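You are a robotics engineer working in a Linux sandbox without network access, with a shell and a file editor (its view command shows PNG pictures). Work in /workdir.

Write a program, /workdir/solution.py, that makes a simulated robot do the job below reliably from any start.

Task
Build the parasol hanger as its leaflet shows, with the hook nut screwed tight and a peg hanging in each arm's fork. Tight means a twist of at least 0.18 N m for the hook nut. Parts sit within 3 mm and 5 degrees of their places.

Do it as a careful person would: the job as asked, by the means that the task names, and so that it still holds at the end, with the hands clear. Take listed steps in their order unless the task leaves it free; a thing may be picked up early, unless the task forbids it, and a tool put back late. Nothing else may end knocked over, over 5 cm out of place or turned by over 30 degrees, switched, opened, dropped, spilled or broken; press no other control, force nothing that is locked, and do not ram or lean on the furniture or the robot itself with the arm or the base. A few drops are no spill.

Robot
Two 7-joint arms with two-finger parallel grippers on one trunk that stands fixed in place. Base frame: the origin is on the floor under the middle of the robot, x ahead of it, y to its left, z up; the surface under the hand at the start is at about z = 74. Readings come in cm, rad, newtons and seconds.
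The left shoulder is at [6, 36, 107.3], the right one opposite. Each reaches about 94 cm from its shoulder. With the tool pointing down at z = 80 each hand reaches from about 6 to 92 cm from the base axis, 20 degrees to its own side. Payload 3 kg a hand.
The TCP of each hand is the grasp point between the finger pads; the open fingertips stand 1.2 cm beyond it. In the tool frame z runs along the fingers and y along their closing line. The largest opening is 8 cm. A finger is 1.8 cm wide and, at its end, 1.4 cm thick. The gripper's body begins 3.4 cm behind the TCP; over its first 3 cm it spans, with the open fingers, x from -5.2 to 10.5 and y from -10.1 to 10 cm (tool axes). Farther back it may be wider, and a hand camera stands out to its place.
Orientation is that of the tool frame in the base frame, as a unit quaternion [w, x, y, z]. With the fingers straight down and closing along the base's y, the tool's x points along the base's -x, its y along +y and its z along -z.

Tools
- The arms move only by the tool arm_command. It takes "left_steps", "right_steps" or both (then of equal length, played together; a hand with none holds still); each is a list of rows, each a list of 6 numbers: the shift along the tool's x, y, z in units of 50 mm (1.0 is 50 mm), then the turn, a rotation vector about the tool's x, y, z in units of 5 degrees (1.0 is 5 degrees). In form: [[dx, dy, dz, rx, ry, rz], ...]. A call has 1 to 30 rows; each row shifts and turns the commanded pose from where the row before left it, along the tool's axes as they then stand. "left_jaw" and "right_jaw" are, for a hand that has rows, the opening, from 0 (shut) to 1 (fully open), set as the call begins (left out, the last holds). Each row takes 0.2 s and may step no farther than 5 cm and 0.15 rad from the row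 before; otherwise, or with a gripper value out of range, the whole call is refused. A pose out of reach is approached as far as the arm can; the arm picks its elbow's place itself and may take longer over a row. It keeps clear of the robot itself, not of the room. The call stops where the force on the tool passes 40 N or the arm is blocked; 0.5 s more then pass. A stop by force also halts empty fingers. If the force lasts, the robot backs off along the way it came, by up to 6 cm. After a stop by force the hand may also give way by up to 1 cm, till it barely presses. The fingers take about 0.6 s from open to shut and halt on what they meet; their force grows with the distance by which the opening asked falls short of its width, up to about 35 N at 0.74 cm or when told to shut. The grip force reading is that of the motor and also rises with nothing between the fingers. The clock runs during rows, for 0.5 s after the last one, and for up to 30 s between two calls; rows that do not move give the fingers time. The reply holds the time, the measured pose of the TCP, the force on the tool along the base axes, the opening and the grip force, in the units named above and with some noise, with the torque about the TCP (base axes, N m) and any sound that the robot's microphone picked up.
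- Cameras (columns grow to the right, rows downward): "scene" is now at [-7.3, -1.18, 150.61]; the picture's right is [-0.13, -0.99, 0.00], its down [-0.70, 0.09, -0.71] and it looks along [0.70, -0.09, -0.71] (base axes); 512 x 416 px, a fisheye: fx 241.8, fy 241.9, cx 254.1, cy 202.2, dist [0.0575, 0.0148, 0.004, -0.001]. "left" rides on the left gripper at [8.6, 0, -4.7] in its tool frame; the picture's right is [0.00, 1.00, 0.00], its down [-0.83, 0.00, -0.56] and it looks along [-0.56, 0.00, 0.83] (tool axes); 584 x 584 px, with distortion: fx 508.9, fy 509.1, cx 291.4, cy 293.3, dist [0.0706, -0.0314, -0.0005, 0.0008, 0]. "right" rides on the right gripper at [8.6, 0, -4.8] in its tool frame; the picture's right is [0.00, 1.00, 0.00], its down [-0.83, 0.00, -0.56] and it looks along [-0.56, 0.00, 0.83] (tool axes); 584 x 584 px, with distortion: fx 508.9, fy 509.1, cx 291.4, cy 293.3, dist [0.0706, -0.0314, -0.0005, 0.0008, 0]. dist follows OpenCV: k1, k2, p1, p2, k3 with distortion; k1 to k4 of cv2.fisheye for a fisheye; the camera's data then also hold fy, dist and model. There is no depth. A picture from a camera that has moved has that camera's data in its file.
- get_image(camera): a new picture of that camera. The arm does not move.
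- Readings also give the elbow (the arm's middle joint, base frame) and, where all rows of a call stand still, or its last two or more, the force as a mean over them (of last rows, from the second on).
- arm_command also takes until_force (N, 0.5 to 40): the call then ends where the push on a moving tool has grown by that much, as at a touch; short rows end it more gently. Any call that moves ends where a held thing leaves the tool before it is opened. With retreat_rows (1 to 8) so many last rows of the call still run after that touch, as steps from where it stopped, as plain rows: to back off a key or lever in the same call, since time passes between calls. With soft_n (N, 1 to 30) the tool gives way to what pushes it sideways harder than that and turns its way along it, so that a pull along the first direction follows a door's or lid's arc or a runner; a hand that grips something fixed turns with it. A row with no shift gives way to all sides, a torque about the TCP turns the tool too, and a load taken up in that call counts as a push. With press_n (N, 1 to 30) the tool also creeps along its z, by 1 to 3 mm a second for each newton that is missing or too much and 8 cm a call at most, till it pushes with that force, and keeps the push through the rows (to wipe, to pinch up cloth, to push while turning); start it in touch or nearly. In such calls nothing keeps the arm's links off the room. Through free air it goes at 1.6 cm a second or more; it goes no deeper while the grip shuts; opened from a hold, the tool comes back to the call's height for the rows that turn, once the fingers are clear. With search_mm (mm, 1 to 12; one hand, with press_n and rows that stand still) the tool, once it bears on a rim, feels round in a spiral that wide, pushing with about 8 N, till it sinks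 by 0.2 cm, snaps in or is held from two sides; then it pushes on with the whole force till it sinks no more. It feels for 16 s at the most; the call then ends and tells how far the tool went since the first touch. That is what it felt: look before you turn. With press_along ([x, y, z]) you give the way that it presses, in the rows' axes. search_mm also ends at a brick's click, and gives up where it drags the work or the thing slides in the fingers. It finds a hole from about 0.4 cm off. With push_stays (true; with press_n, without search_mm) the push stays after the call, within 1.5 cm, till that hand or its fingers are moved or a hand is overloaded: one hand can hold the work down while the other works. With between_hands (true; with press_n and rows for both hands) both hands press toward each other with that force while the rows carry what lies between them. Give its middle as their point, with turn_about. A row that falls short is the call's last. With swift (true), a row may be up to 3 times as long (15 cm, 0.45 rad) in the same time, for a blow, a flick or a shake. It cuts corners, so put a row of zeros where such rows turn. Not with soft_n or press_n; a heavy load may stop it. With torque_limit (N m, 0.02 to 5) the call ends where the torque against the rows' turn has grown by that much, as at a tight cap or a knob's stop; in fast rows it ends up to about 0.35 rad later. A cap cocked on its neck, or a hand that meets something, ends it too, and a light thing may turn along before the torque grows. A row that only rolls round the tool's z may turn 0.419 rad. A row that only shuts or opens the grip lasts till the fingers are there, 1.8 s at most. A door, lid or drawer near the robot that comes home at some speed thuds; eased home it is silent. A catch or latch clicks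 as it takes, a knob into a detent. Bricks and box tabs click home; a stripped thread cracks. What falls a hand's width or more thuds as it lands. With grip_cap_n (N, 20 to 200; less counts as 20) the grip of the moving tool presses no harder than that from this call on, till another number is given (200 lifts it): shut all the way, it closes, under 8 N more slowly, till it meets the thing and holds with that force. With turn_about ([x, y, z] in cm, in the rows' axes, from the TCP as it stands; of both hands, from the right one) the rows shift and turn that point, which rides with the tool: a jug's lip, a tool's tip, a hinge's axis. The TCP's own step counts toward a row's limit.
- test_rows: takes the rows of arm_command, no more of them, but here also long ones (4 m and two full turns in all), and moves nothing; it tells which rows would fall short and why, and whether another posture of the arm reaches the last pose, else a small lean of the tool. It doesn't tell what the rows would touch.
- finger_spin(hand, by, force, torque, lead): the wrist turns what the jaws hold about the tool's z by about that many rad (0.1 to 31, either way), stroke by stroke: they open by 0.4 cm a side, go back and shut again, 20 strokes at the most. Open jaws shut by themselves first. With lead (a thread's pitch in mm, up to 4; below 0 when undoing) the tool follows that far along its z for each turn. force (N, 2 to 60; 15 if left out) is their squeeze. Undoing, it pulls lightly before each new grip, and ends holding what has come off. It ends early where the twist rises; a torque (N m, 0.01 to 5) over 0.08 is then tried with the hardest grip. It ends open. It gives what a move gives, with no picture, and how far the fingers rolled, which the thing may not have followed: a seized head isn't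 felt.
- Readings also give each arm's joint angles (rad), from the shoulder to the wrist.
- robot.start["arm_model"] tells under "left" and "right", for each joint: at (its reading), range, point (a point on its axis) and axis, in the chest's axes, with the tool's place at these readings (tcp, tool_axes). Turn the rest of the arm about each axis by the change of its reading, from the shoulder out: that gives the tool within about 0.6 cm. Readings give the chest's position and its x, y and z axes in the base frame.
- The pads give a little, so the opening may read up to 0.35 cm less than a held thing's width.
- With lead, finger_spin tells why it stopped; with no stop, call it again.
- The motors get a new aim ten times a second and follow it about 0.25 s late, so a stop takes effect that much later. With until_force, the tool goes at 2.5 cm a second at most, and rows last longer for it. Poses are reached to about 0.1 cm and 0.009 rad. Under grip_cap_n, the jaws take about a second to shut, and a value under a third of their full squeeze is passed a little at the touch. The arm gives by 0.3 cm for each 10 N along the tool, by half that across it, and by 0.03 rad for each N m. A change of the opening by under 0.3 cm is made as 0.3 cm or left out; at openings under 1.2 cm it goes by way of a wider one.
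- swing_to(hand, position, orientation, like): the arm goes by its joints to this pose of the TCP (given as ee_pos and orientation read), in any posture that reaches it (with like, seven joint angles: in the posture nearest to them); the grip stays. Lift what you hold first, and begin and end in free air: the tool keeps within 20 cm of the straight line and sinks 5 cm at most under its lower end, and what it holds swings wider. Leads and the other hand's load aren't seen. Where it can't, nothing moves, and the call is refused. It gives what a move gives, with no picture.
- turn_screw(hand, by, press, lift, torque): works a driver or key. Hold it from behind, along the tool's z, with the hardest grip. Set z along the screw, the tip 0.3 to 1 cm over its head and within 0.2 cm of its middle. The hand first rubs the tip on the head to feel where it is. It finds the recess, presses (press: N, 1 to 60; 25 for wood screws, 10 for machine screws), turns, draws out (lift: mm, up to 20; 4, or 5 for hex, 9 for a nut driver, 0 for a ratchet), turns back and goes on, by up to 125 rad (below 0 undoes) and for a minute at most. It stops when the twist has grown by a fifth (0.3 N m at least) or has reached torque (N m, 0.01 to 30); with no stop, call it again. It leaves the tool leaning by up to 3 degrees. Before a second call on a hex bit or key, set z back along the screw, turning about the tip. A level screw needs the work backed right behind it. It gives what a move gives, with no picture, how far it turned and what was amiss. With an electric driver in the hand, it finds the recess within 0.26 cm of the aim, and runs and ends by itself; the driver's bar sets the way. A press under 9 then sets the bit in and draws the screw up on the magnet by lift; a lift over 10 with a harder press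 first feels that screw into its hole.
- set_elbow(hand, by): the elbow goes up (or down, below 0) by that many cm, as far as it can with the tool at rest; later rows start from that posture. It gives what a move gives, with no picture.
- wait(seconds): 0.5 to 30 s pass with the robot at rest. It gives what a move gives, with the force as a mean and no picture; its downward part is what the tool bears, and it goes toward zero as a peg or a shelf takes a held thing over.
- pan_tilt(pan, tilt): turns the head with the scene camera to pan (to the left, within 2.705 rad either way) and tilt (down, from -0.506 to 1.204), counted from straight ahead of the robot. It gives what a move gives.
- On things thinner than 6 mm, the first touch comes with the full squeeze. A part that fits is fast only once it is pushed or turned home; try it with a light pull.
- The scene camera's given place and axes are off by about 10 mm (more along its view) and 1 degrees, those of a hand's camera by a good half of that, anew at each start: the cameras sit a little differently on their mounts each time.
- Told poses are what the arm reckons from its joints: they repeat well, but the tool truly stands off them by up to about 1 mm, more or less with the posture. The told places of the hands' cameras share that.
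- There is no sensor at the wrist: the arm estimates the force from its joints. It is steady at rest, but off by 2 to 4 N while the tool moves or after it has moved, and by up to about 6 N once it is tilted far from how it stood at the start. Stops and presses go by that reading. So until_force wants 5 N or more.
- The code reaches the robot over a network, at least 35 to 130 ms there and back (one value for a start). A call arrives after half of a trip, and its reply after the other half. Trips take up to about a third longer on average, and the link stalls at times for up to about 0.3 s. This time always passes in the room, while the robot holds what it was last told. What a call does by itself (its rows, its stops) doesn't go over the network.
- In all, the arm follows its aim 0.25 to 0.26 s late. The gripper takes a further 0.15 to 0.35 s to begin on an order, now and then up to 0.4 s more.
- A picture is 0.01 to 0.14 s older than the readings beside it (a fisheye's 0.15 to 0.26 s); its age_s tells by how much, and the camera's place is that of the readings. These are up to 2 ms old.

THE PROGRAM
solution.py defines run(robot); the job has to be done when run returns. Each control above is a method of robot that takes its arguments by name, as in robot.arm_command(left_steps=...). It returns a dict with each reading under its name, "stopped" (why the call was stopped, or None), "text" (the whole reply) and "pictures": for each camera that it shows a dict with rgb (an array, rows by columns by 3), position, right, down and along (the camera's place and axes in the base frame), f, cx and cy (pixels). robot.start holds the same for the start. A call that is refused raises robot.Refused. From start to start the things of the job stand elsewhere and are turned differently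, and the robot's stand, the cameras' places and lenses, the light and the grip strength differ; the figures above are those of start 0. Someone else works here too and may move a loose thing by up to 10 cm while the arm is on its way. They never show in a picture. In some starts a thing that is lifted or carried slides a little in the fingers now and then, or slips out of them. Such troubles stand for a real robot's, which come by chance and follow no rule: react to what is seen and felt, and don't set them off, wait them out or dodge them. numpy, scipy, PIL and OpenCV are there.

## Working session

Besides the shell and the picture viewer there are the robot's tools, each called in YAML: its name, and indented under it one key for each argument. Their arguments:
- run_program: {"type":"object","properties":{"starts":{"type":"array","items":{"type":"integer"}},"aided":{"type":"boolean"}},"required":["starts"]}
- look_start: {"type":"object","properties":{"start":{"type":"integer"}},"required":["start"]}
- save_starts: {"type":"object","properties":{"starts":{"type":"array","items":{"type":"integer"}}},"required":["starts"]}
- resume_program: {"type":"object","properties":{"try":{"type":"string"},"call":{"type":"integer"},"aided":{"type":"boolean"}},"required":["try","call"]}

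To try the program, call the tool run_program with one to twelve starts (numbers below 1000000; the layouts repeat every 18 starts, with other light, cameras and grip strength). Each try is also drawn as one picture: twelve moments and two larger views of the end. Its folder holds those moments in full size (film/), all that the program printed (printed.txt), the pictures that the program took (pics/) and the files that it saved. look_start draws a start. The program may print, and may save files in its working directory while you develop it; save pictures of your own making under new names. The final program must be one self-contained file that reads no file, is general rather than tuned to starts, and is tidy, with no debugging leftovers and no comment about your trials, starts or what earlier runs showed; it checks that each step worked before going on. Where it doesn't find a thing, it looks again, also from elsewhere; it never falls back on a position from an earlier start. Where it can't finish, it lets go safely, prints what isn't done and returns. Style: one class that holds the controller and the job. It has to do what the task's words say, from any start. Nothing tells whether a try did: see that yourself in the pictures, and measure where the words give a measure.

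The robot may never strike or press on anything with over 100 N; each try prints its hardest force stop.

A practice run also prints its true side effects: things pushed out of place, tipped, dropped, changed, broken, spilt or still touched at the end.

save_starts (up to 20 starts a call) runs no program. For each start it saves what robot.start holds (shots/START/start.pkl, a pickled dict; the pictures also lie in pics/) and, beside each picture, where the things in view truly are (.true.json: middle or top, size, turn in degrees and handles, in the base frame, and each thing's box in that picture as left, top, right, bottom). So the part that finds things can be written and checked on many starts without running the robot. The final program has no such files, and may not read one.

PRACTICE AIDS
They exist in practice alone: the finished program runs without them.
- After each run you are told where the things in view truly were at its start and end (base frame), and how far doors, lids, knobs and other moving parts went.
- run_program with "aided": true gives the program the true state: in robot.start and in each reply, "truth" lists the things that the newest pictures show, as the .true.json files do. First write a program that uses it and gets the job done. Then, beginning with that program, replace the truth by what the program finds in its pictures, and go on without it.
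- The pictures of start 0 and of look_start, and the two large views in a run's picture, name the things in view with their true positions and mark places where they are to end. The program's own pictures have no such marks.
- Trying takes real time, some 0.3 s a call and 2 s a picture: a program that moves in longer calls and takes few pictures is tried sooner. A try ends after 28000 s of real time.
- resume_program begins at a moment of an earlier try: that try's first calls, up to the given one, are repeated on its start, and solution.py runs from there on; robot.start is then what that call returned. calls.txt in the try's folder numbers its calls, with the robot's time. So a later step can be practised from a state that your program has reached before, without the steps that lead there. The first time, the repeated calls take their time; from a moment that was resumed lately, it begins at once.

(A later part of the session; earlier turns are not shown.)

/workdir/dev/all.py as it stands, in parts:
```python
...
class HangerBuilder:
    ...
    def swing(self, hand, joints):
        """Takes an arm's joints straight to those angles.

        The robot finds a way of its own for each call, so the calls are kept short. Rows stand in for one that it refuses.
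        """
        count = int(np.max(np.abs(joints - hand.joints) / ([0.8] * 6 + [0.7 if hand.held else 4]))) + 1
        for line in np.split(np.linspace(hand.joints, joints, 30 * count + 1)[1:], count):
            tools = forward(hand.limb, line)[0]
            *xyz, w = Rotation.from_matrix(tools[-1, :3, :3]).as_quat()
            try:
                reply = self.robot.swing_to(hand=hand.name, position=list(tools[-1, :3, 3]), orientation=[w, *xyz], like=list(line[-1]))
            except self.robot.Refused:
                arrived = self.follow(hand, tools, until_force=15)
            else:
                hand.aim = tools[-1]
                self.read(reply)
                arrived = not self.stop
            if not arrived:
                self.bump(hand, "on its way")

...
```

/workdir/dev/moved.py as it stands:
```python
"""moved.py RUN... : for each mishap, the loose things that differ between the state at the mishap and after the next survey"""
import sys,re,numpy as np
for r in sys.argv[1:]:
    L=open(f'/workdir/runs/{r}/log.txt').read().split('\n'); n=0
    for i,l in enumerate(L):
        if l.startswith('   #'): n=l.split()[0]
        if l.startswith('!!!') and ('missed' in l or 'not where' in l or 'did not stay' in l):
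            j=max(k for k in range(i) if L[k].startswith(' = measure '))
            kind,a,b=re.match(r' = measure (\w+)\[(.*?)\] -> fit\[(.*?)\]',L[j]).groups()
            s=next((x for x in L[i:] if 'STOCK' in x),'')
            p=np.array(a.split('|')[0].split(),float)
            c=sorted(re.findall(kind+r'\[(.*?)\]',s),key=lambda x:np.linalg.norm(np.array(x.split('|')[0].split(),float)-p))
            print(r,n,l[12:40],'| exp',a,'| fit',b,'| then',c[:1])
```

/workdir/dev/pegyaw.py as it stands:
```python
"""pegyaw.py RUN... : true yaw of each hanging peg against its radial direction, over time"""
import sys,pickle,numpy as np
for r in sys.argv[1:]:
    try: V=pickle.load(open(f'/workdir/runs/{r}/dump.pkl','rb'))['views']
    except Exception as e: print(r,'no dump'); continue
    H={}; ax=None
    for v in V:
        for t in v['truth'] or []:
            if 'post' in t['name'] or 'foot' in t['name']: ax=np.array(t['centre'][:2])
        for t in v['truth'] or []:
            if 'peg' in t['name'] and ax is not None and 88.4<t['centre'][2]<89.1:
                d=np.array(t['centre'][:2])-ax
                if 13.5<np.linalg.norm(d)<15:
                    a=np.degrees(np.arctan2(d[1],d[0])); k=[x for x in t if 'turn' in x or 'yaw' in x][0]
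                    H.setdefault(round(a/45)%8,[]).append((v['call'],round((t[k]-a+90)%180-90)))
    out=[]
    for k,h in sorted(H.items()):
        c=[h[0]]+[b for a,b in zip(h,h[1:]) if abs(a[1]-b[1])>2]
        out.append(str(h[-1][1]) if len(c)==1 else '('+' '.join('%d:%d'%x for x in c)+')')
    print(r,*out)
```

run_program:
  starts: [124,120,125,112,114,116,119,122]
  aided: true

```text
start 124: the program ran to its end; ended at 2145 s after 1010 calls; force stops 1, the hardest at 40 N; side effects: none; picture: runs/030_start124/film.png
truly, at the start (base frame, cm): parasol post middle [73.7, 30.1, 83.1], turned -19.0 degrees; parasol hub middle [66.0, 45.5, 75.2], turned 7.0 degrees; locking disc middle [71.1, 21.1, 74.4], turned -94.0 degrees; parasol arm middle [33.4, 13.6, 75.1], turned 118.0 degrees; hanging peg middle [76.7, -8.4, 78.6], turned -94.0 degrees; parasol arm middle [80.5, 9.7, 75.1], turned -68.0 degrees; hanging peg middle [76.4, -12.6, 78.6], turned -94.0 degrees; parasol arm middle [54.4, 38.9, 75.6], turned 93.0 degrees; hanging peg middle [76.1, -16.8, 78.6], turned -94.0 degrees; parasol arm middle [46.6, 9.7, 75.1], turned -122.0 degrees; hanging peg middle [75.9, -21.0, 78.6], turned -94.0 degrees; parasol arm middle [43.9, -6.5, 75.1], turned 126.0 degrees; hanging peg middle [81.1, -8.7, 78.6], turned -94.0 degrees; parasol arm middle [61.2, -8.7, 75.9], turned 154.0 degrees; hanging peg middle [80.8, -12.9, 78.6], turned -94.0 degrees; parasol arm middle [68.6, -21.1, 75.9], turned -109.0 degrees
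truly, at the end (base frame, cm): parasol post middle [66.0, 6.0, 84.3], turned 90.0 degrees; parasol hub middle [66.0, 6.0, 90.2], turned -2.0 degrees; locking disc middle [65.9, 6.0, 91.8], turned -35.0 degrees; parasol arm middle [66.2, 14.6, 90.5], turned 88.0 degrees; hanging peg middle [51.8, 6.4, 88.9], turned -2.0 degrees; parasol arm middle [65.7, -2.6, 90.5], turned -92.0 degrees; hanging peg middle [80.3, 5.5, 88.9], turned 178.0 degrees; parasol arm middle [74.5, 5.6, 90.5], turned -2.0 degrees; hanging peg middle [56.2, 16.2, 88.9], turned 132.0 degrees; parasol arm middle [60.1, 12.2, 90.5], turned 133.0 degrees; hanging peg middle [65.4, -8.1, 88.9], turned -93.0 degrees; parasol arm middle [59.7, 0.2, 90.5], turned -137.0 degrees; hanging peg middle [76.2, 16.0, 88.9], turned -137.0 degrees; parasol arm middle [57.4, 6.3, 90.5], turned 178.0 degrees; hanging peg middle [75.6, -4.4, 88.9], turned 133.0 degrees; parasol arm middle [71.8, -0.3, 90.5], turned -47.0 degrees

start 120: the program ran to its end; ended at 1764 s after 908 calls; force stops 0; side effects: none; picture: runs/030_start120/film.png
truly, at the start (base frame, cm): parasol post middle [79.4, 35.1, 83.1], turned -17.0 degrees; parasol hub middle [75.1, -10.5, 75.2], turned -89.0 degrees; locking disc middle [62.8, 29.0, 74.4], turned 150.0 degrees; parasol arm middle [46.0, 12.1, 75.9], turned 105.0 degrees; hanging peg middle [67.3, -24.8, 78.6], turned -102.0 degrees; parasol arm middle [37.1, -1.0, 75.1], turned -27.0 degrees; hanging peg middle [66.4, -28.9, 78.6], turned -102.0 degrees; parasol arm middle [55.3, 25.8, 75.9], turned 52.0 degrees; hanging peg middle [65.5, -33.0, 78.6], turned -102.0 degrees; parasol arm middle [58.3, 11.6, 75.4], turned -6.0 degrees;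 hanging peg middle [64.6, -37.1, 78.6], turned -102.0 degrees; parasol arm middle [35.2, -38.9, 75.1], turned -9.0 degrees; hanging peg middle [71.6, -25.7, 78.6], turned -102.0 degrees; parasol arm middle [78.3, -31.4, 75.1], turned 82.0 degrees; hanging peg middle [70.7, -29.8, 78.6], turned -102.0 degrees; parasol arm middle [53.4, -37.6, 75.9], turned -85.0 degrees
truly, at the end (base frame, cm): parasol post middle [61.0, -9.0, 84.3], turned -180.0 degrees; parasol hub middle [61.0, -9.0, 90.2], turned -92.0 degrees; locking disc middle [61.0, -9.0, 91.8], turned -145.0 degrees; parasol arm middle [61.5, -0.5, 90.5], turned 87.0 degrees; hanging peg middle [60.4, -23.3, 88.9], turned -92.0 degrees; parasol arm middle [66.9, -15.3, 90.5], turned -47.0 degrees; hanging peg middle [50.7, -18.7, 88.9], turned 42.0 degrees; parasol arm middle [67.4, -3.2, 90.5], turned 43.0 degrees; hanging peg middle [51.5, 1.7, 88.9], turned 132.0 degrees; parasol arm middle [52.5, -8.7, 90.5], turned 178.0 degrees; hanging peg middle [46.9, -8.4, 88.9], turned 177.0 degrees; parasol arm middle [54.7, -14.8, 90.5], turned -137.0 degrees; hanging peg middle [70.9, -19.5, 88.9], turned 133.0 degrees; parasol arm middle [69.6, -9.3, 90.5], turned -2.0 degrees; hanging peg middle [75.4, -9.5, 88.9], turned 178.0 degrees; parasol arm middle [55.3, -2.6, 90.5], turned 132.0 degrees

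start 125: the program ran to its end; ended at 1623 s after 858 calls; force stops 0; side effects: none; picture: runs/030_start125/film.png
truly, at the start (base frame, cm): parasol post middle [63.5, 32.2, 83.1], turned 176.0 degrees; parasol hub middle [79.3, 19.9, 75.2], turned -96.0 degrees; locking disc middle [71.1, 12.5, 74.4], turned -85.0 degrees; parasol arm middle [36.0, 20.8, 75.1], turned 173.0 degrees; hanging peg middle [70.7, -25.1, 78.6], turned -87.0 degrees; parasol arm middle [46.6, -12.5, 75.1], turned 1.0 degrees; hanging peg middle [70.9, -29.3, 78.6], turned -87.0 degrees; parasol arm middle [50.6, -2.1, 75.1], turned 88.0 degrees; hanging peg middle [71.1, -33.5, 78.6], turned -87.0 degrees; parasol arm middle [46.9, 23.7, 75.1], turned -85.0 degrees; hanging peg middle [71.3, -37.7, 78.6], turned -87.0 degrees; parasol arm middle [37.6, -22.1, 75.1], turned 171.0 degrees; hanging peg middle [75.1, -24.9, 78.6], turned -87.0 degrees; parasol arm middle [57.1, -29.6, 75.9], turned -91.0 degrees; hanging peg middle [75.3, -29.1, 78.6], turned -87.0 degrees; parasol arm middle [87.2, -36.1, 75.1], turned -5.0 degrees
truly, at the end (base frame, cm): parasol post middle [66.0, -4.0, 84.3], turned -90.0 degrees; parasol hub middle [66.0, -4.0, 90.2], turned 1.0 degrees; locking disc middle [66.0, -4.0, 91.8], turned -3.0 degrees; parasol arm middle [74.6, -4.0, 90.5], turned -1.0 degrees; hanging peg middle [56.0, -14.0, 88.9], turned -135.0 degrees; parasol arm middle [57.4, -4.1, 90.5], turned -180.0 degrees; hanging peg middle [55.8, 5.8, 88.9], turned 136.0 degrees; parasol arm middle [65.8, 4.6, 90.5], turned 91.0 degrees; hanging peg middle [76.0, -14.1, 88.8], turned -45.0 degrees; parasol arm middle [60.0, -10.1, 90.5], turned -135.0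 degrees; hanging peg middle [65.6, 10.1, 88.9], turned 91.0 degrees; parasol arm middle [66.1, -12.6, 90.5], turned -90.0 degrees; hanging peg middle [80.1, -4.2, 88.9], turned -180.0 degrees; parasol arm middle [59.8, 2.0, 90.5], turned 136.0 degrees; hanging peg middle [51.8, -4.1, 88.9], turned -180.0 degrees; parasol arm middle [72.0, -10.1, 90.5], turned -46.0 degrees

start 112: the program ran to its end; ended at 1819 s after 930 calls; force stops 0; side effects: none; picture: runs/030_start112/film.png
truly, at the start (base frame, cm): parasol post middle [77.9, 33.7, 83.1], turned 132.0 degrees; parasol hub middle [70.5, 24.7, 75.2], turned -114.0 degrees; locking disc middle [76.8, 1.0, 74.4], turned -95.0 degrees; parasol arm middle [55.7, 18.8, 75.1], turned 21.0 degrees; hanging peg middle [79.0, -32.5, 78.6], turned -82.0 degrees; parasol arm middle [79.8, 7.4, 75.4], turned 70.0 degrees; hanging peg middle [79.5, -36.6, 78.6], turned -82.0 degrees; parasol arm middle [82.0, -3.0, 75.1], turned -8.0 degrees; hanging peg middle [80.1, -40.8, 78.6], turned -82.0 degrees; parasol arm middle [43.1, -2.9, 75.1], turned 54.0 degrees; hanging peg middle [80.7, -45.0, 78.6], turned -82.0 degrees; parasol arm middle [90.8, -54.9, 75.1], turned 22.0 degrees; hanging peg middle [83.3, -31.9, 78.6], turned -82.0 degrees; parasol arm middle [70.0, -25.7, 75.1], turned 10.0 degrees; hanging peg middle [83.9, -36.0, 78.6], turned -82.0 degrees; parasol arm middle [47.4, -17.7, 75.1], turned -131.0 degrees
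truly, at the end (base frame, cm): parasol post middle [71.0, -14.0, 84.3], turned 0.0 degrees; parasol hub middle [71.0, -14.0, 90.2], turned 1.0 degrees; locking disc middle [70.9, -14.0, 91.8], turned 113.0 degrees; parasol arm middle [77.0, -7.9, 90.5], turned 45.0 degrees; hanging peg middle [80.9, -3.9, 88.9], turned -134.0 degrees; parasol arm middle [77.2, -20.0, 90.5], turned -45.0 degrees; hanging peg middle [61.0, -24.2, 88.9], turned 46.0 degrees; parasol arm middle [64.9, -8.0, 90.5], turned 136.0 degrees; hanging peg middle [60.9, -4.2, 88.9], turned -44.0 degrees; parasol arm middle [79.6, -14.0, 90.5], turned 0.0 degrees; hanging peg middle [56.9, -14.2, 88.9], turned 1.0 degrees; parasol arm middle [65.0, -20.2, 90.5], turned -135.0 degrees; hanging peg middle [71.1, -28.2, 88.9], turned -89.0 degrees; parasol arm middle [70.9, -5.5, 90.5], turned 90.0 degrees; hanging peg middle [70.9, 0.1, 88.9], turned 90.0 degrees; parasol arm middle [62.5, -14.1, 90.5], turned -180.0 degrees

start 114: the program ran to its end; ended at 1622 s after 863 calls; force stops 0; side effects: none; picture: runs/030_start114/film.png
truly, at the start (base frame, cm): parasol post middle [85.5, 23.8, 83.1], turned 62.0 degrees; parasol hub middle [71.0, 17.4, 75.2], turned -40.0 degrees; locking disc middle [56.0, 36.8, 74.4], turned -10.0 degrees; parasol arm middle [42.3, 16.0, 75.1], turned -17.0 degrees; hanging peg middle [65.3, -15.9, 78.6], turned -92.0 degrees; parasol arm middle [52.9, 31.2, 75.1], turned 3.0 degrees; hanging peg middle [65.2, -20.1, 78.6], turned -92.0 degrees; parasol arm middle [55.4, 20.2, 75.9], turned 87.0 degrees; hanging peg middle [65.1, -24.3, 78.6], turned -92.0 degrees; parasol arm middle [36.1, -1.7, 75.1], turned 41.0 degrees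; hanging peg middle [65.0, -28.5, 78.6], turned -92.0 degrees; parasol arm middle [56.0, -33.6, 75.9], turned 104.0 degrees; hanging peg middle [69.7, -16.1, 78.6], turned -92.0 degrees; parasol arm middle [74.7, -48.7, 75.1], turned -64.0 degrees; hanging peg middle [69.6, -20.3, 78.6], turned -92.0 degrees; parasol arm middle [45.9, -11.1, 75.1], turned 98.0 degrees
truly, at the end (base frame, cm): parasol post middle [61.0, -4.0, 84.3], turned -180.0 degrees; parasol hub middle [61.0, -4.0, 90.2], turned -3.0 degrees; locking disc middle [61.0, -4.0, 91.8], turned 101.0 degrees; parasol arm middle [66.9, -10.3, 90.5], turned -47.0 degrees; hanging peg middle [71.6, 5.6, 88.9], turned 41.0 degrees; parasol arm middle [60.6, -12.6, 90.5], turned -93.0 degrees; hanging peg middle [75.2, -4.6, 88.9], turned 177.0 degrees; parasol arm middle [69.6, -4.4, 90.5], turned -2.0 degrees; hanging peg middle [61.8, 10.4, 88.9], turned -93.0 degrees; parasol arm middle [54.7, -9.8, 90.5], turned -138.0 degrees; hanging peg middle [46.8, -3.2, 88.9], turned 177.0 degrees; parasol arm middle [61.5, 4.5, 90.5], turned 87.0 degrees; hanging peg middle [51.3, 6.6, 88.9], turned 133.0 degrees; parasol arm middle [52.5, -3.6, 90.5], turned 177.0 degrees; hanging peg middle [70.8, -14.4, 88.9], turned 132.0 degrees; parasol arm middle [67.4, 1.8, 90.5], turned 43.0 degrees

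start 116: the program ran to its end; ended at 1653 s after 855 calls; force stops 0; side effects: none; picture: runs/030_start116/film.png
truly, at the start (base frame, cm): parasol post middle [56.5, 41.2, 83.1], turned 116.0 degrees; parasol hub middle [77.2, 16.4, 75.2], turned -68.0 degrees; locking disc middle [45.9, 5.2, 74.4], turned -56.0 degrees; parasol arm middle [61.6, 14.0, 75.1], turned 4.0 degrees; hanging peg middle [70.9, -20.2, 78.6], turned -64.0 degrees; parasol arm middle [44.4, 22.8, 75.1], turned 55.0 degrees; hanging peg middle [72.8, -24.0, 78.6], turned -64.0 degrees; parasol arm middle [62.1, 27.0, 75.9], turned 98.0 degrees; hanging peg middle [74.6, -27.7, 78.6], turned -64.0 degrees; parasol arm middle [81.3, 41.8, 75.1], turned -2.0 degrees; hanging peg middle [76.4, -31.5, 78.6], turned -64.0 degrees; parasol arm middle [51.2, -12.6, 75.1], turned -8.0 degrees; hanging peg middle [74.9, -18.3, 78.6], turned -64.0 degrees; parasol arm middle [44.9, -4.4, 75.1], turned -161.0 degrees; hanging peg middle [76.7, -22.0, 78.6], turned -64.0 degrees; parasol arm middle [58.9, -37.3, 75.1], turned 36.0 degrees
truly, at the end (base frame, cm): parasol hub middle [66.0, 1.0, 90.2], turned 90.0 degrees; locking disc middle [66.1, 1.0, 91.8], turned -158.0 degrees; parasol arm middle [74.6, 1.0, 90.5], turned 0.0 degrees; hanging peg middle [65.9, -13.1, 88.9], turned -90.0 degrees; parasol arm middle [66.0, 9.6, 90.5], turned 90.0 degrees; hanging peg middle [55.9, -8.8, 88.9], turned -136.0 degrees; parasol arm middle [72.0, 7.1, 90.5], turned 46.0 degrees; hanging peg middle [66.1, 15.3, 88.8], turned -90.0 degrees; parasol arm middle [59.9, -5.0, 90.5], turned -136.0 degrees; hanging peg middle [56.1, 11.1, 88.8], turned -45.0 degrees; parasol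 arm middle [66.0, -7.6, 90.5], turned -90.0 degrees; hanging peg middle [75.8, 11.2, 88.8], turned -135.0 degrees; parasol arm middle [60.0, 7.1, 90.5], turned 135.0 degrees; hanging peg middle [80.3, 0.9, 88.9], turned 180.0 degrees; parasol arm middle [72.1, -5.1, 90.5], turned -45.0 degrees; hanging peg middle [76.1, -9.0, 88.9], turned 135.0 degrees

start 119: the program ran to its end; ended at 1536 s after 823 calls; force stops 0; side effects: none; picture: runs/030_start119/film.png
truly, at the start (base frame, cm): parasol post middle [75.6, 17.5, 83.1], turned 82.0 degrees; parasol hub middle [41.4, 25.8, 75.2], turned -109.0 degrees; locking disc middle [74.4, -6.1, 74.4], turned -6.0 degrees; parasol arm middle [67.2, 25.1, 75.4], turned 18.0 degrees; hanging peg middle [72.1, -20.8, 78.6], turned -95.0 degrees; parasol arm middle [75.4, 6.0, 75.1], turned -65.0 degrees; hanging peg middle [71.8, -24.9, 78.6], turned -95.0 degrees; parasol arm middle [58.4, 40.6, 75.4], turned 67.0 degrees; hanging peg middle [71.4, -29.1, 78.6], turned -95.0 degrees; parasol arm middle [40.0, 6.2, 75.1], turned -55.0 degrees; hanging peg middle [71.0, -33.3, 78.6], turned -95.0 degrees; parasol arm middle [48.0, -20.0, 75.9], turned 76.0 degrees; hanging peg middle [76.5, -21.1, 78.6], turned -95.0 degrees; parasol arm middle [57.3, -32.1, 75.9], turned -37.0 degrees; hanging peg middle [76.1, -25.3, 78.6], turned -95.0 degrees; parasol arm middle [60.8, -10.6, 75.1], turned -10.0 degrees
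truly, at the end (base frame, cm): parasol hub middle [61.0, 1.0, 90.2], turned 89.0 degrees; locking disc middle [61.0, 1.1, 91.8], turned 55.0 degrees; parasol arm middle [52.4, 1.2, 90.5], turned 178.0 degrees; hanging peg middle [70.7, -9.4, 88.9], turned 135.0 degrees; parasol arm middle [60.9, -7.5, 90.5], turned -91.0 degrees; hanging peg middle [46.7, 1.4, 88.9], turned 0.0 degrees; parasol arm middle [66.8, -5.2, 90.5], turned -47.0 degrees; hanging peg middle [50.7, -8.7, 88.9], turned -137.0 degrees; parasol arm middle [69.6, 0.9, 90.5], turned -1.0 degrees; hanging peg middle [71.0, 11.0, 88.9], turned 44.0 degrees; parasol arm middle [61.1, 9.6, 90.5], turned 89.0 degrees; hanging peg middle [61.2, 15.2, 88.9], turned -91.0 degrees; parasol arm middle [55.0, 7.2, 90.5], turned 134.0 degrees; hanging peg middle [51.1, 11.2, 88.9], turned 134.0 degrees; parasol arm middle [67.1, 7.1, 90.5], turned 45.0 degrees; hanging peg middle [75.1, 0.8, 88.9], turned -1.0 degrees

start 122: the program ran to its end; ended at 1813 s after 1000 calls; force stops 0; side effects: none; picture: runs/030_start122/film.png
truly, at the start (base frame, cm): parasol post middle [70.4, 7.7, 83.1], turned 153.0 degrees; parasol hub middle [46.0, 1.3, 75.2], turned -1.0 degrees; locking disc middle [73.9, -4.6, 74.4], turned -9.0 degrees; parasol arm middle [39.6, 28.4, 75.1], turned 29.0 degrees; hanging peg middle [69.5, -20.3, 78.6], turned -108.0 degrees; parasol arm middle [33.3, 7.1, 75.1], turned -144.0 degrees; hanging peg middle [68.1, -24.2, 78.6], turned -108.0 degrees; parasol arm middle [49.4, 29.0, 75.8], turned -86.0 degrees; hanging peg middle [66.8, -28.2, 78.6], turned -108.0 degrees; parasol arm middle [58.9, 8.0, 75.1], turned -177.0 degrees; hanging peg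 middle [65.5, -32.2, 78.6], turned -108.0 degrees; parasol arm middle [35.1, -8.6, 75.1], turned 170.0 degrees; hanging peg middle [73.6, -21.6, 78.6], turned -108.0 degrees; parasol arm middle [38.4, -23.6, 75.1], turned 119.0 degrees; hanging peg middle [72.3, -25.6, 78.6], turned -108.0 degrees; parasol arm middle [55.1, -25.7, 75.9], turned -95.0 degrees
truly, at the end (base frame, cm): parasol hub middle [61.0, -4.0, 90.2], turned 0.0 degrees; locking disc middle [61.0, -4.0, 91.8], turned 174.0 degrees; parasol arm middle [61.1, 4.5, 90.5], turned 90.0 degrees; hanging peg middle [71.2, -14.0, 88.9], turned 136.0 degrees; parasol arm middle [52.5, -3.9, 90.5], turned 179.0 degrees; hanging peg middle [60.9, -18.2, 88.9], turned 89.0 degrees; parasol arm middle [55.0, 2.0, 90.5], turned 135.0 degrees; hanging peg middle [61.2, 10.4, 88.9], turned -90.0 degrees; parasol arm middle [61.0, -12.6, 90.5], turned -90.0 degrees; hanging peg middle [50.9, 6.2, 88.9], turned 135.0 degrees; parasol arm middle [69.6, -3.9, 90.5], turned 1.0 degrees; hanging peg middle [71.2, 6.0, 88.9], turned -135.0 degrees; parasol arm middle [67.1, -10.1, 90.5], turned -45.0 degrees; hanging peg middle [75.3, -3.9, 88.9], turned 0.0 degrees; parasol arm middle [54.9, -10.0, 90.5], turned -136.0 degrees; hanging peg middle [50.9, -13.9, 88.9], turned -135.0 degrees
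```

```bash
cd /workdir; export OMP_NUM_THREADS=1; R=$(cd runs; ls -d 030_*); W=700 dev/ms $R; cat runs/030_*/printed.txt | head; python dev/moved.py $R; python dev/pegyaw.py $R; grep -h "leant\|40 N\|REFUSED" runs/030_*/log.txt | cut -c1-260 | head -8; grep -c "^> settle" runs/030_*/log.txt; grep -c "^> feel" runs/030_*/log.txt
```

```text
== 030_start112
69:arm needs another grip than was planned; 397:arm is not where it was; 677:peg needs another grip than was planned; END real 2255 cpu 420
== 030_start114
END real 2053 cpu 351
== 030_start116
71:arm was missed by the fingers; END real 2095 cpu 364
== 030_start119
END real 2019 cpu 349
== 030_start120
71:arm was missed by the fingers; 907:!!! Not done: 7 of 8 of the part 'arm' known to be home; END real 2202 cpu 427
== 030_start122
72:disc was missed by the fingers; 519:nut needs another grip than was planned; 543:nut cannot be passed to the other hand; 903:peg slipped out of the right hand; END real 2270 cpu 433
== 030_start124
237:nut is held so that it cannot be put in; 249:nut did not stay where it was put; 464:arm is held so that it cannot be put in; 476:arm did not stay where it was put; END real 2625 cpu 573
== 030_start125
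488:nut slipped out of the left hand; END real 2125 cpu 394
030_start112 #397 the arm is not where it was | exp 52.03 -12.39 74.20|0.3 0.9 -130.4 | fit 50.59 -13.30 74.55|0.1 2.0 -130.6 | then ['47.25 -16.94 74.05|-3.0 -2.4 -130.6']
030_start116 #71 the arm was missed by the fi | exp 51.58 -2.08 74.04|0.6 -0.8 -160.7 | fit 51.74 -2.14 74.28|0.0 0.7 -160.7 | then ['44.18 -0.12 74.61|1.0 -0.8 -164.6']
030_start120 #71 the arm was missed by the fi | exp 57.79 -19.33 74.08|0.9 -0.6 -150.8 | fit 57.81 -19.19 74.31|-0.2 1.0 -150.7 | then ['52.58 -15.64 74.10|0.7 0.1 -164.1']
030_start122 #72 the disc was missed by the f | exp 73.83 -4.51 74.19|-1.6 -0.4 22.4 | fit 73.91 -4.65 73.97|-0.7 0.2 21.8 | then ['73.40 -10.32 74.15|-0.8 -0.3 -6.0']
030_start124 #249 the nut did not stay where i | exp 58.63 51.40 75.65|-92.9 55.1 87.0 | fit 59.47 50.94 75.83|-103.2 56.2 77.1 | then ['59.26 50.96 75.72|-100.7 -0.6 100.1']
030_start124 #476 the arm did not stay where i | exp 66.27 -45.29 73.77|-0.0 0.3 45.0 | fit 66.23 -45.21 73.78|-0.1 0.1 44.4 | then ['47.96 -12.39 73.94|2.1 -0.1 126.3']
030_start112 0 0 0 0 0 0 1 -1
030_start114 -1 -1 0 1 0 0 -1
030_start116 0 -1 0 1 0 0 0
030_start119 0 -1 0 0 2 0 2
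030_start120 0 -2 0 -1 -1 0 0
030_start122 0 1 1 0 -1 1 -1 0
030_start124 0 -1 -2 -2 0 0 -1 0
030_start125 1 -1 0 0 0 0
   REFUSED swing_to it found no way there; nothing moved
   #457 1024.6 arm_c r 1 {'right_jaw': 0.0} [45.65, -8.8, 76.14] F [0.7, -1.4, 0.6] Tz -0.1 w 0.5 stopped in row 1 (right hand): the force on the tool passed its limit at 40 N (the readings are from after the stop); the commanded pose is now the measured one  
runs/030_start112/log.txt:0
runs/030_start114/log.txt:0
runs/030_start116/log.txt:0
runs/030_start119/log.txt:0
runs/030_start120/log.txt:2
runs/030_start122/log.txt:0
runs/030_start124/log.txt:0
runs/030_start125/log.txt:0
runs/030_start112/log.txt:0
runs/030_start114/log.txt:0
runs/030_start116/log.txt:0
runs/030_start119/log.txt:3
runs/030_start120/log.txt:0
runs/030_start122/log.txt:0
runs/030_start124/log.txt:2
runs/030_start125/log.txt:0
```

```bash
cd /workdir; n=$(grep -n "^> settle" runs/030_start120/log.txt | head -1 | cut -d: -f1); sed -n "$((n-28)),$((n+52))p" runs/030_start120/log.txt | grep -v " pic \| wait \| swing " | sed 's/ sd .*//; s/arm_c //; s/until_force/uf/' | cut -c1-160
```

```text
   #467 926.8 r 8 {'uf': 10} [57.07, -4.92, 94.9] F [-2.3, 0.1, 1.8] Tz -0.02 w 0.51   
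 = measure_load arm[59.87 -7.75 92.72|0.3 -0.4 135.0] -> fit[59.84 -7.69 92.69|0.4 -1.3 134.9] sup 0.70 n244
 = measure hub[60.93 -8.92 89.00|0.2 0.6 -0.1] -> fit[61.20 -9.04 89.12|0.3 0.1 -0.2] sup 0.58 n1054
 = line_up right -> seat[60.14 -7.98 89.45|-0.2 -0.3 134.8] 2.4s
   #470 931.2 r 3 {'uf': 8} [57.46, -5.17, 93.97] F [-2.7, -1.3, 2.1] Tz 0.04 w 0.51   
   #471 932.6 r 4 {'uf': 8} [57.56, -5.18, 92.78] F [-3.2, -0.3, 2.2] Tz -0.01 w 0.51   
 = measure_load arm[60.25 -7.91 90.62|-0.0 -0.3 135.0] -> fit[60.45 -8.02 90.65|-0.4 1.3 135.3] sup 0.66 n178
 = measure hub[61.20 -9.04 89.12|0.3 0.1 -0.2] -> fit[61.37 -9.05 89.11|0.3 0.7 -0.8] sup 0.55 n801
 = misplacement arm[60.45 -8.02 90.65|-0.4 1.3 135.3] -> 0.13 1.20 2.4 0.0s
> push_home right
 = misplacement arm[60.45 -8.02 90.65|-0.4 1.3 135.3] -> 0.13 1.20 2.4 0.0s
   #474 937.5 r 5 {'uf': 8} [57.68, -5.14, 91.71] F [-6.2, 0.9, 4.9] Tz 0.01 w 0.51   
 = misplacement arm[60.44 -7.94 89.58|-0.3 1.5 135.2] -> 0.12 0.13 2.6 0.0s
> release right [0.00 0.00 5.00|0.0 0.0 0.0]
   #475 939.7 r 1 {'right_jaw': 0.3} [57.61, -5.19, 91.7] F [-3.0, 0.4, 1.8] Tz 0.11 w 2.42   
   #476 940.9 r 3  [57.78, -5.17, 96.57] F [-4.5, 0.6, 0.5] Tz -0.03 w 2.42   
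 = measure hub[61.37 -9.05 89.11|0.3 0.7 -0.8] -> fit[61.14 -9.06 89.11|0.3 0.1 -1.9] sup 0.57 n948
> confirm arm[60.12 -7.97 89.43|-0.1 -0.3 133.1] 
 = measure arm[60.12 -7.97 89.43|-0.1 -0.3 133.1] -> fit[60.00 -8.12 89.52|5.8 0.9 133.1] sup 0.72 n324
 = misplacement arm[60.00 -8.12 89.52|5.8 0.9 133.1] -> 0.19 0.09 6.0 0.0s
CHECKPOINT 478
> settle arm[60.00 -8.12 89.52|5.8 0.9 133.1]
 = direct_plan (16) -> plan(arm[60.00 -8.12 89.52|5.8 0.9 133.1] right [4.00 0.00 2.31|180.0 -12.0 180.0] cost 0.9 None) 0.0s
> grasp right arm[60.00 -8.12 89.52|5.8 0.9 133.1] grip[4.00 0.00 2.31|180.0 -12.0 180.0] [0.00 0.00 7.00|0.0 0.0 0.0]
   #480 945.6 r 1 {'right_jaw': 0.3} [57.77, -5.19, 96.53] F [-4.6, 0.6, 0.6] Tz -0.01 w 2.42   
 = measure arm[60.00 -8.12 89.52|5.8 0.9 133.1] -> fit[60.18 -7.97 89.70|0.3 1.6 133.2] sup 0.47 n392
   #484 949.4 r 1  [57.43, -4.92, 96.13] F [-4.1, 0.0, 1.2] Tz -0.01 w 2.42   
   #485 951.9 r 9 {'uf': 8} [57.37, -4.97, 91.95] F [-3.3, 0.9, 1.2] Tz 0.0 w 2.42   
   #486 952.9 r 1 {'right_jaw': 0.0} [57.37, -4.97, 91.97] F [-3.3, 1.0, 1.3] Tz 0.01 w 0.51   
> push_home right
 = misplacement arm[60.18 -7.97 89.70|0.3 1.6 133.2] -> 0.06 0.27 1.9 0.0s
   #487 953.9 r 2 {'uf': 8} [57.41, -4.92, 91.93] F [-3.7, 0.7, 4.7] Tz -0.05 w 0.51   
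 = misplacement arm[60.17 -7.90 89.73|0.4 1.6 133.1] -> 0.09 0.30 1.9 0.0s
> release right [0.00 0.00 5.00|0.0 0.0 0.0]
   #488 955.1 r 1 {'right_jaw': 0.3} [57.4, -4.9, 91.71] F [-3.3, 0.9, 1.0] Tz -0.02 w 2.4   
   #489 956.3 r 3  [57.37, -4.89, 96.65] F [-2.2, 0.4, 0.0] Tz -0.04 w 2.4   
 = measure hub[61.14 -9.06 89.11|0.3 0.1 -1.9] -> fit[61.12 -9.01 89.14|0.2 0.3 -2.1] sup 0.71 n1018
> confirm arm[60.10 -7.92 89.47|0.1 -0.4 132.9] 
 = measure arm[60.10 -7.92 89.47|0.1 -0.4 132.9] -> fit[60.40 -8.43 89.47|3.5 0.5 132.9] sup 0.65 n249
 = misplacement arm[60.40 -8.43 89.47|3.5 0.5 132.9] -> 0.60 -0.00 3.6 0.0s
CHECKPOINT 491
> settle arm[60.40 -8.43 89.47|3.5 0.5 132.9]
 = direct_plan (16) -> plan(arm[60.40 -8.43 89.47|3.5 0.5 132.9] right [6.00 0.00 2.31|180.0 -12.0 180.0] cost 1.4 None) 0.0s
> grasp right arm[60.40 -8.43 89.47|3.5 0.5 132.9] grip[6.00 0.00 2.31|180.0 -12.0 180.0] [0.00 0.00 7.00|0.0 0.0 0.0]
   #493 960.6 r 1 {'right_jaw': 0.3} [57.37, -4.89, 96.63] F [-2.3, 0.3, 0.3] Tz -0.03 w 2.4   
 = measure arm[60.40 -8.43 89.47|3.5 0.5 132.9] -> fit[60.05 -8.06 89.66|4.2 1.4 133.0] sup 0.60 n370
   #497 964.5 r 1  [56.05, -3.46, 96.03] F [-4.0, 0.9, 1.6] Tz 0.17 w 2.4   
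   #498 966.9 r 9 {'uf': 8} [56.02, -3.41, 91.81] F [-3.2, 1.0, 1.7] Tz -0.02 w 2.4   
   #499 968.1 r 1 {'right_jaw': 0.0} [56.02, -3.4, 91.82] F [-3.2, 1.1, 1.7] Tz -0.03 w 0.51   
> push_home right
 = misplacement arm[60.05 -8.06 89.66|4.2 1.4 133.0] -> 0.15 0.19 4.5 0.0s
   #500 969.1 r 2 {'uf': 8} [56.09, -3.28, 91.76] F [-3.6, 1.1, 4.6] Tz -0.07 w 0.51   
 = misplacement arm[60.10 -7.83 89.63|4.2 1.6 132.9] -> 0.08 0.16 4.6 0.0s
> release right [0.00 0.00 5.00|0.0 0.0 0.0]
   #501 970.3 r 1 {'right_jaw': 0.3} [56.07, -3.28, 91.55] F [-2.5, 1.9, 1.4] Tz -0.01 w 2.42   
   #502 971.5 r 3  [56.01, -3.29, 96.62] F [-1.5, -0.4, 1.6] Tz -0.01 w 2.42   
 = measure hub[61.12 -9.01 89.14|0.2 0.3 -2.1] -> fit[61.12 -9.06 89.14|0.3 0.4 -2.1] sup 0.72 n710
> confirm arm[60.10 -7.96 89.48|0.1 -0.5 132.9] 
 = measure arm[60.10 -7.96 89.48|0.1 -0.5 132.9] -> fit[60.00 -8.12 89.56|6.0 0.7 132.8] sup 0.78 n350
 = misplacement arm[60.00 -8.12 89.56|6.0 0.7 132.8] -> 0.19 0.08 6.1 0.0s
CHECKPOINT 504
> add disc
```

```bash
cd /workdir; dev/lg 030_start124 447 477 165 | grep -v " swing "
```

```text
> add arm
 = direct_plan (35) -> plan(arm[48.07 -12.31 73.94|1.7 -0.8 126.0] right [4.00 0.00 2.15|180.0 0.0 180.0] cost 0.1 None) 0.1s
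> grasp right arm[48.07 -12.31 73.94|1.7 -0.8 126.0] grip[4.00 0.00 2.15|180.0 0.0 180.0] [0.00 0.00 7.00|0.0 0.0 0.0]
 #450 1014.5 r 1 {'right_jaw': 0.3} [27.97, -49.94, 115.99] F [-0.7, 0.1, -0.7] Tz -0.12 w 2.4 
 = measure arm[48.07 -12.31 73.94|1.7 -0.8 126.0] -> fit[48.00 -12.15 74.01|1.5 0.2 125.9] sup 0.86 n342
 #455 1021.0 r 1 [45.66, -8.78, 80.32] F [0.0, 1.0, 0.9] Tz -0.02 w 2.4 
 #456 1023.5 r 9 {'uf': 8} [45.65, -8.78, 76.06] F [0.0, -0.1, 0.2] Tz 0.06 w 2.4 
 #457 1024.6 r 1 {'right_jaw': 0.0} [45.65, -8.8, 76.14] F [0.7, -1.4, 0.6] Tz -0.1 w 0.5 stopped in row 1 (right hand): the force on the tool passed its limit at 40
 #458 1026.2 r 5 [45.58, -8.85, 83.07] F [0.6, 0.3, -1.2] Tz -0.24 w 0.65 
> insert right (3)
 #459 1027.8 r 4 [45.52, -8.85, 95.98] F [0.9, 0.4, -0.3] Tz -0.21 w 0.65 
 #462 1033.8 r 9 {'uf': 10} [62.03, 9.86, 94.81] F [0.9, 0.8, 0.4] Tz -0.11 w 0.65 
 = measure_load arm[64.91 7.09 92.69|0.5 0.1 136.2] -> fit[64.74 7.37 92.74|0.7 -0.7 137.5] sup 0.01 n196
!!! Mishap: the arm is held so that it cannot be put in
CHECKPOINT 464
> put_aside right
> set_down right (54)
 #466 1041.5 r 2 [62.08, 9.92, 102.82] F [-0.5, -0.7, -0.8] Tz -0.15 w 0.65 
 = measure_load arm[66.24 -45.26 80.95|-0.0 0.3 45.0] -> fit[66.32 -45.18 80.91|0.0 -0.5 45.9] sup 0.00 n215
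 = line_up right -> seat[66.29 -45.31 73.93|0.0 0.0 45.0] 4.0s
 #471 1053.9 r 12 {'uf': 8} [69.17, -42.44, 77.63] F [1.0, -0.3, -0.3] Tz -0.17 w 0.65 
 #472 1056.7 r 11 {'uf': 6} [69.1, -42.45, 75.9] F [-0.4, 0.9, -0.1] Tz -0.12 w 0.65 
> release right [0.00 0.00 7.00|0.0 0.0 0.0]
 #473 1058.0 r 1 {'right_jaw': 0.3} [69.11, -42.46, 75.91] F [-0.3, 0.9, -0.1] Tz -0.11 w 2.35 
 #474 1059.4 r 3 [69.09, -42.47, 82.96] F [1.0, 1.2, 0.0] Tz -0.3 w 2.35 
> confirm arm[66.27 -45.29 73.77|-0.0 0.3 45.0] 
 = measure arm[66.27 -45.29 73.77|-0.0 0.3 45.0] -> fit[66.23 -45.21 73.78|-0.1 0.1 44.4] sup 0.00 n376
!!! Mishap: the arm did not stay where it was put
CHECKPOINT 476
> survey
```

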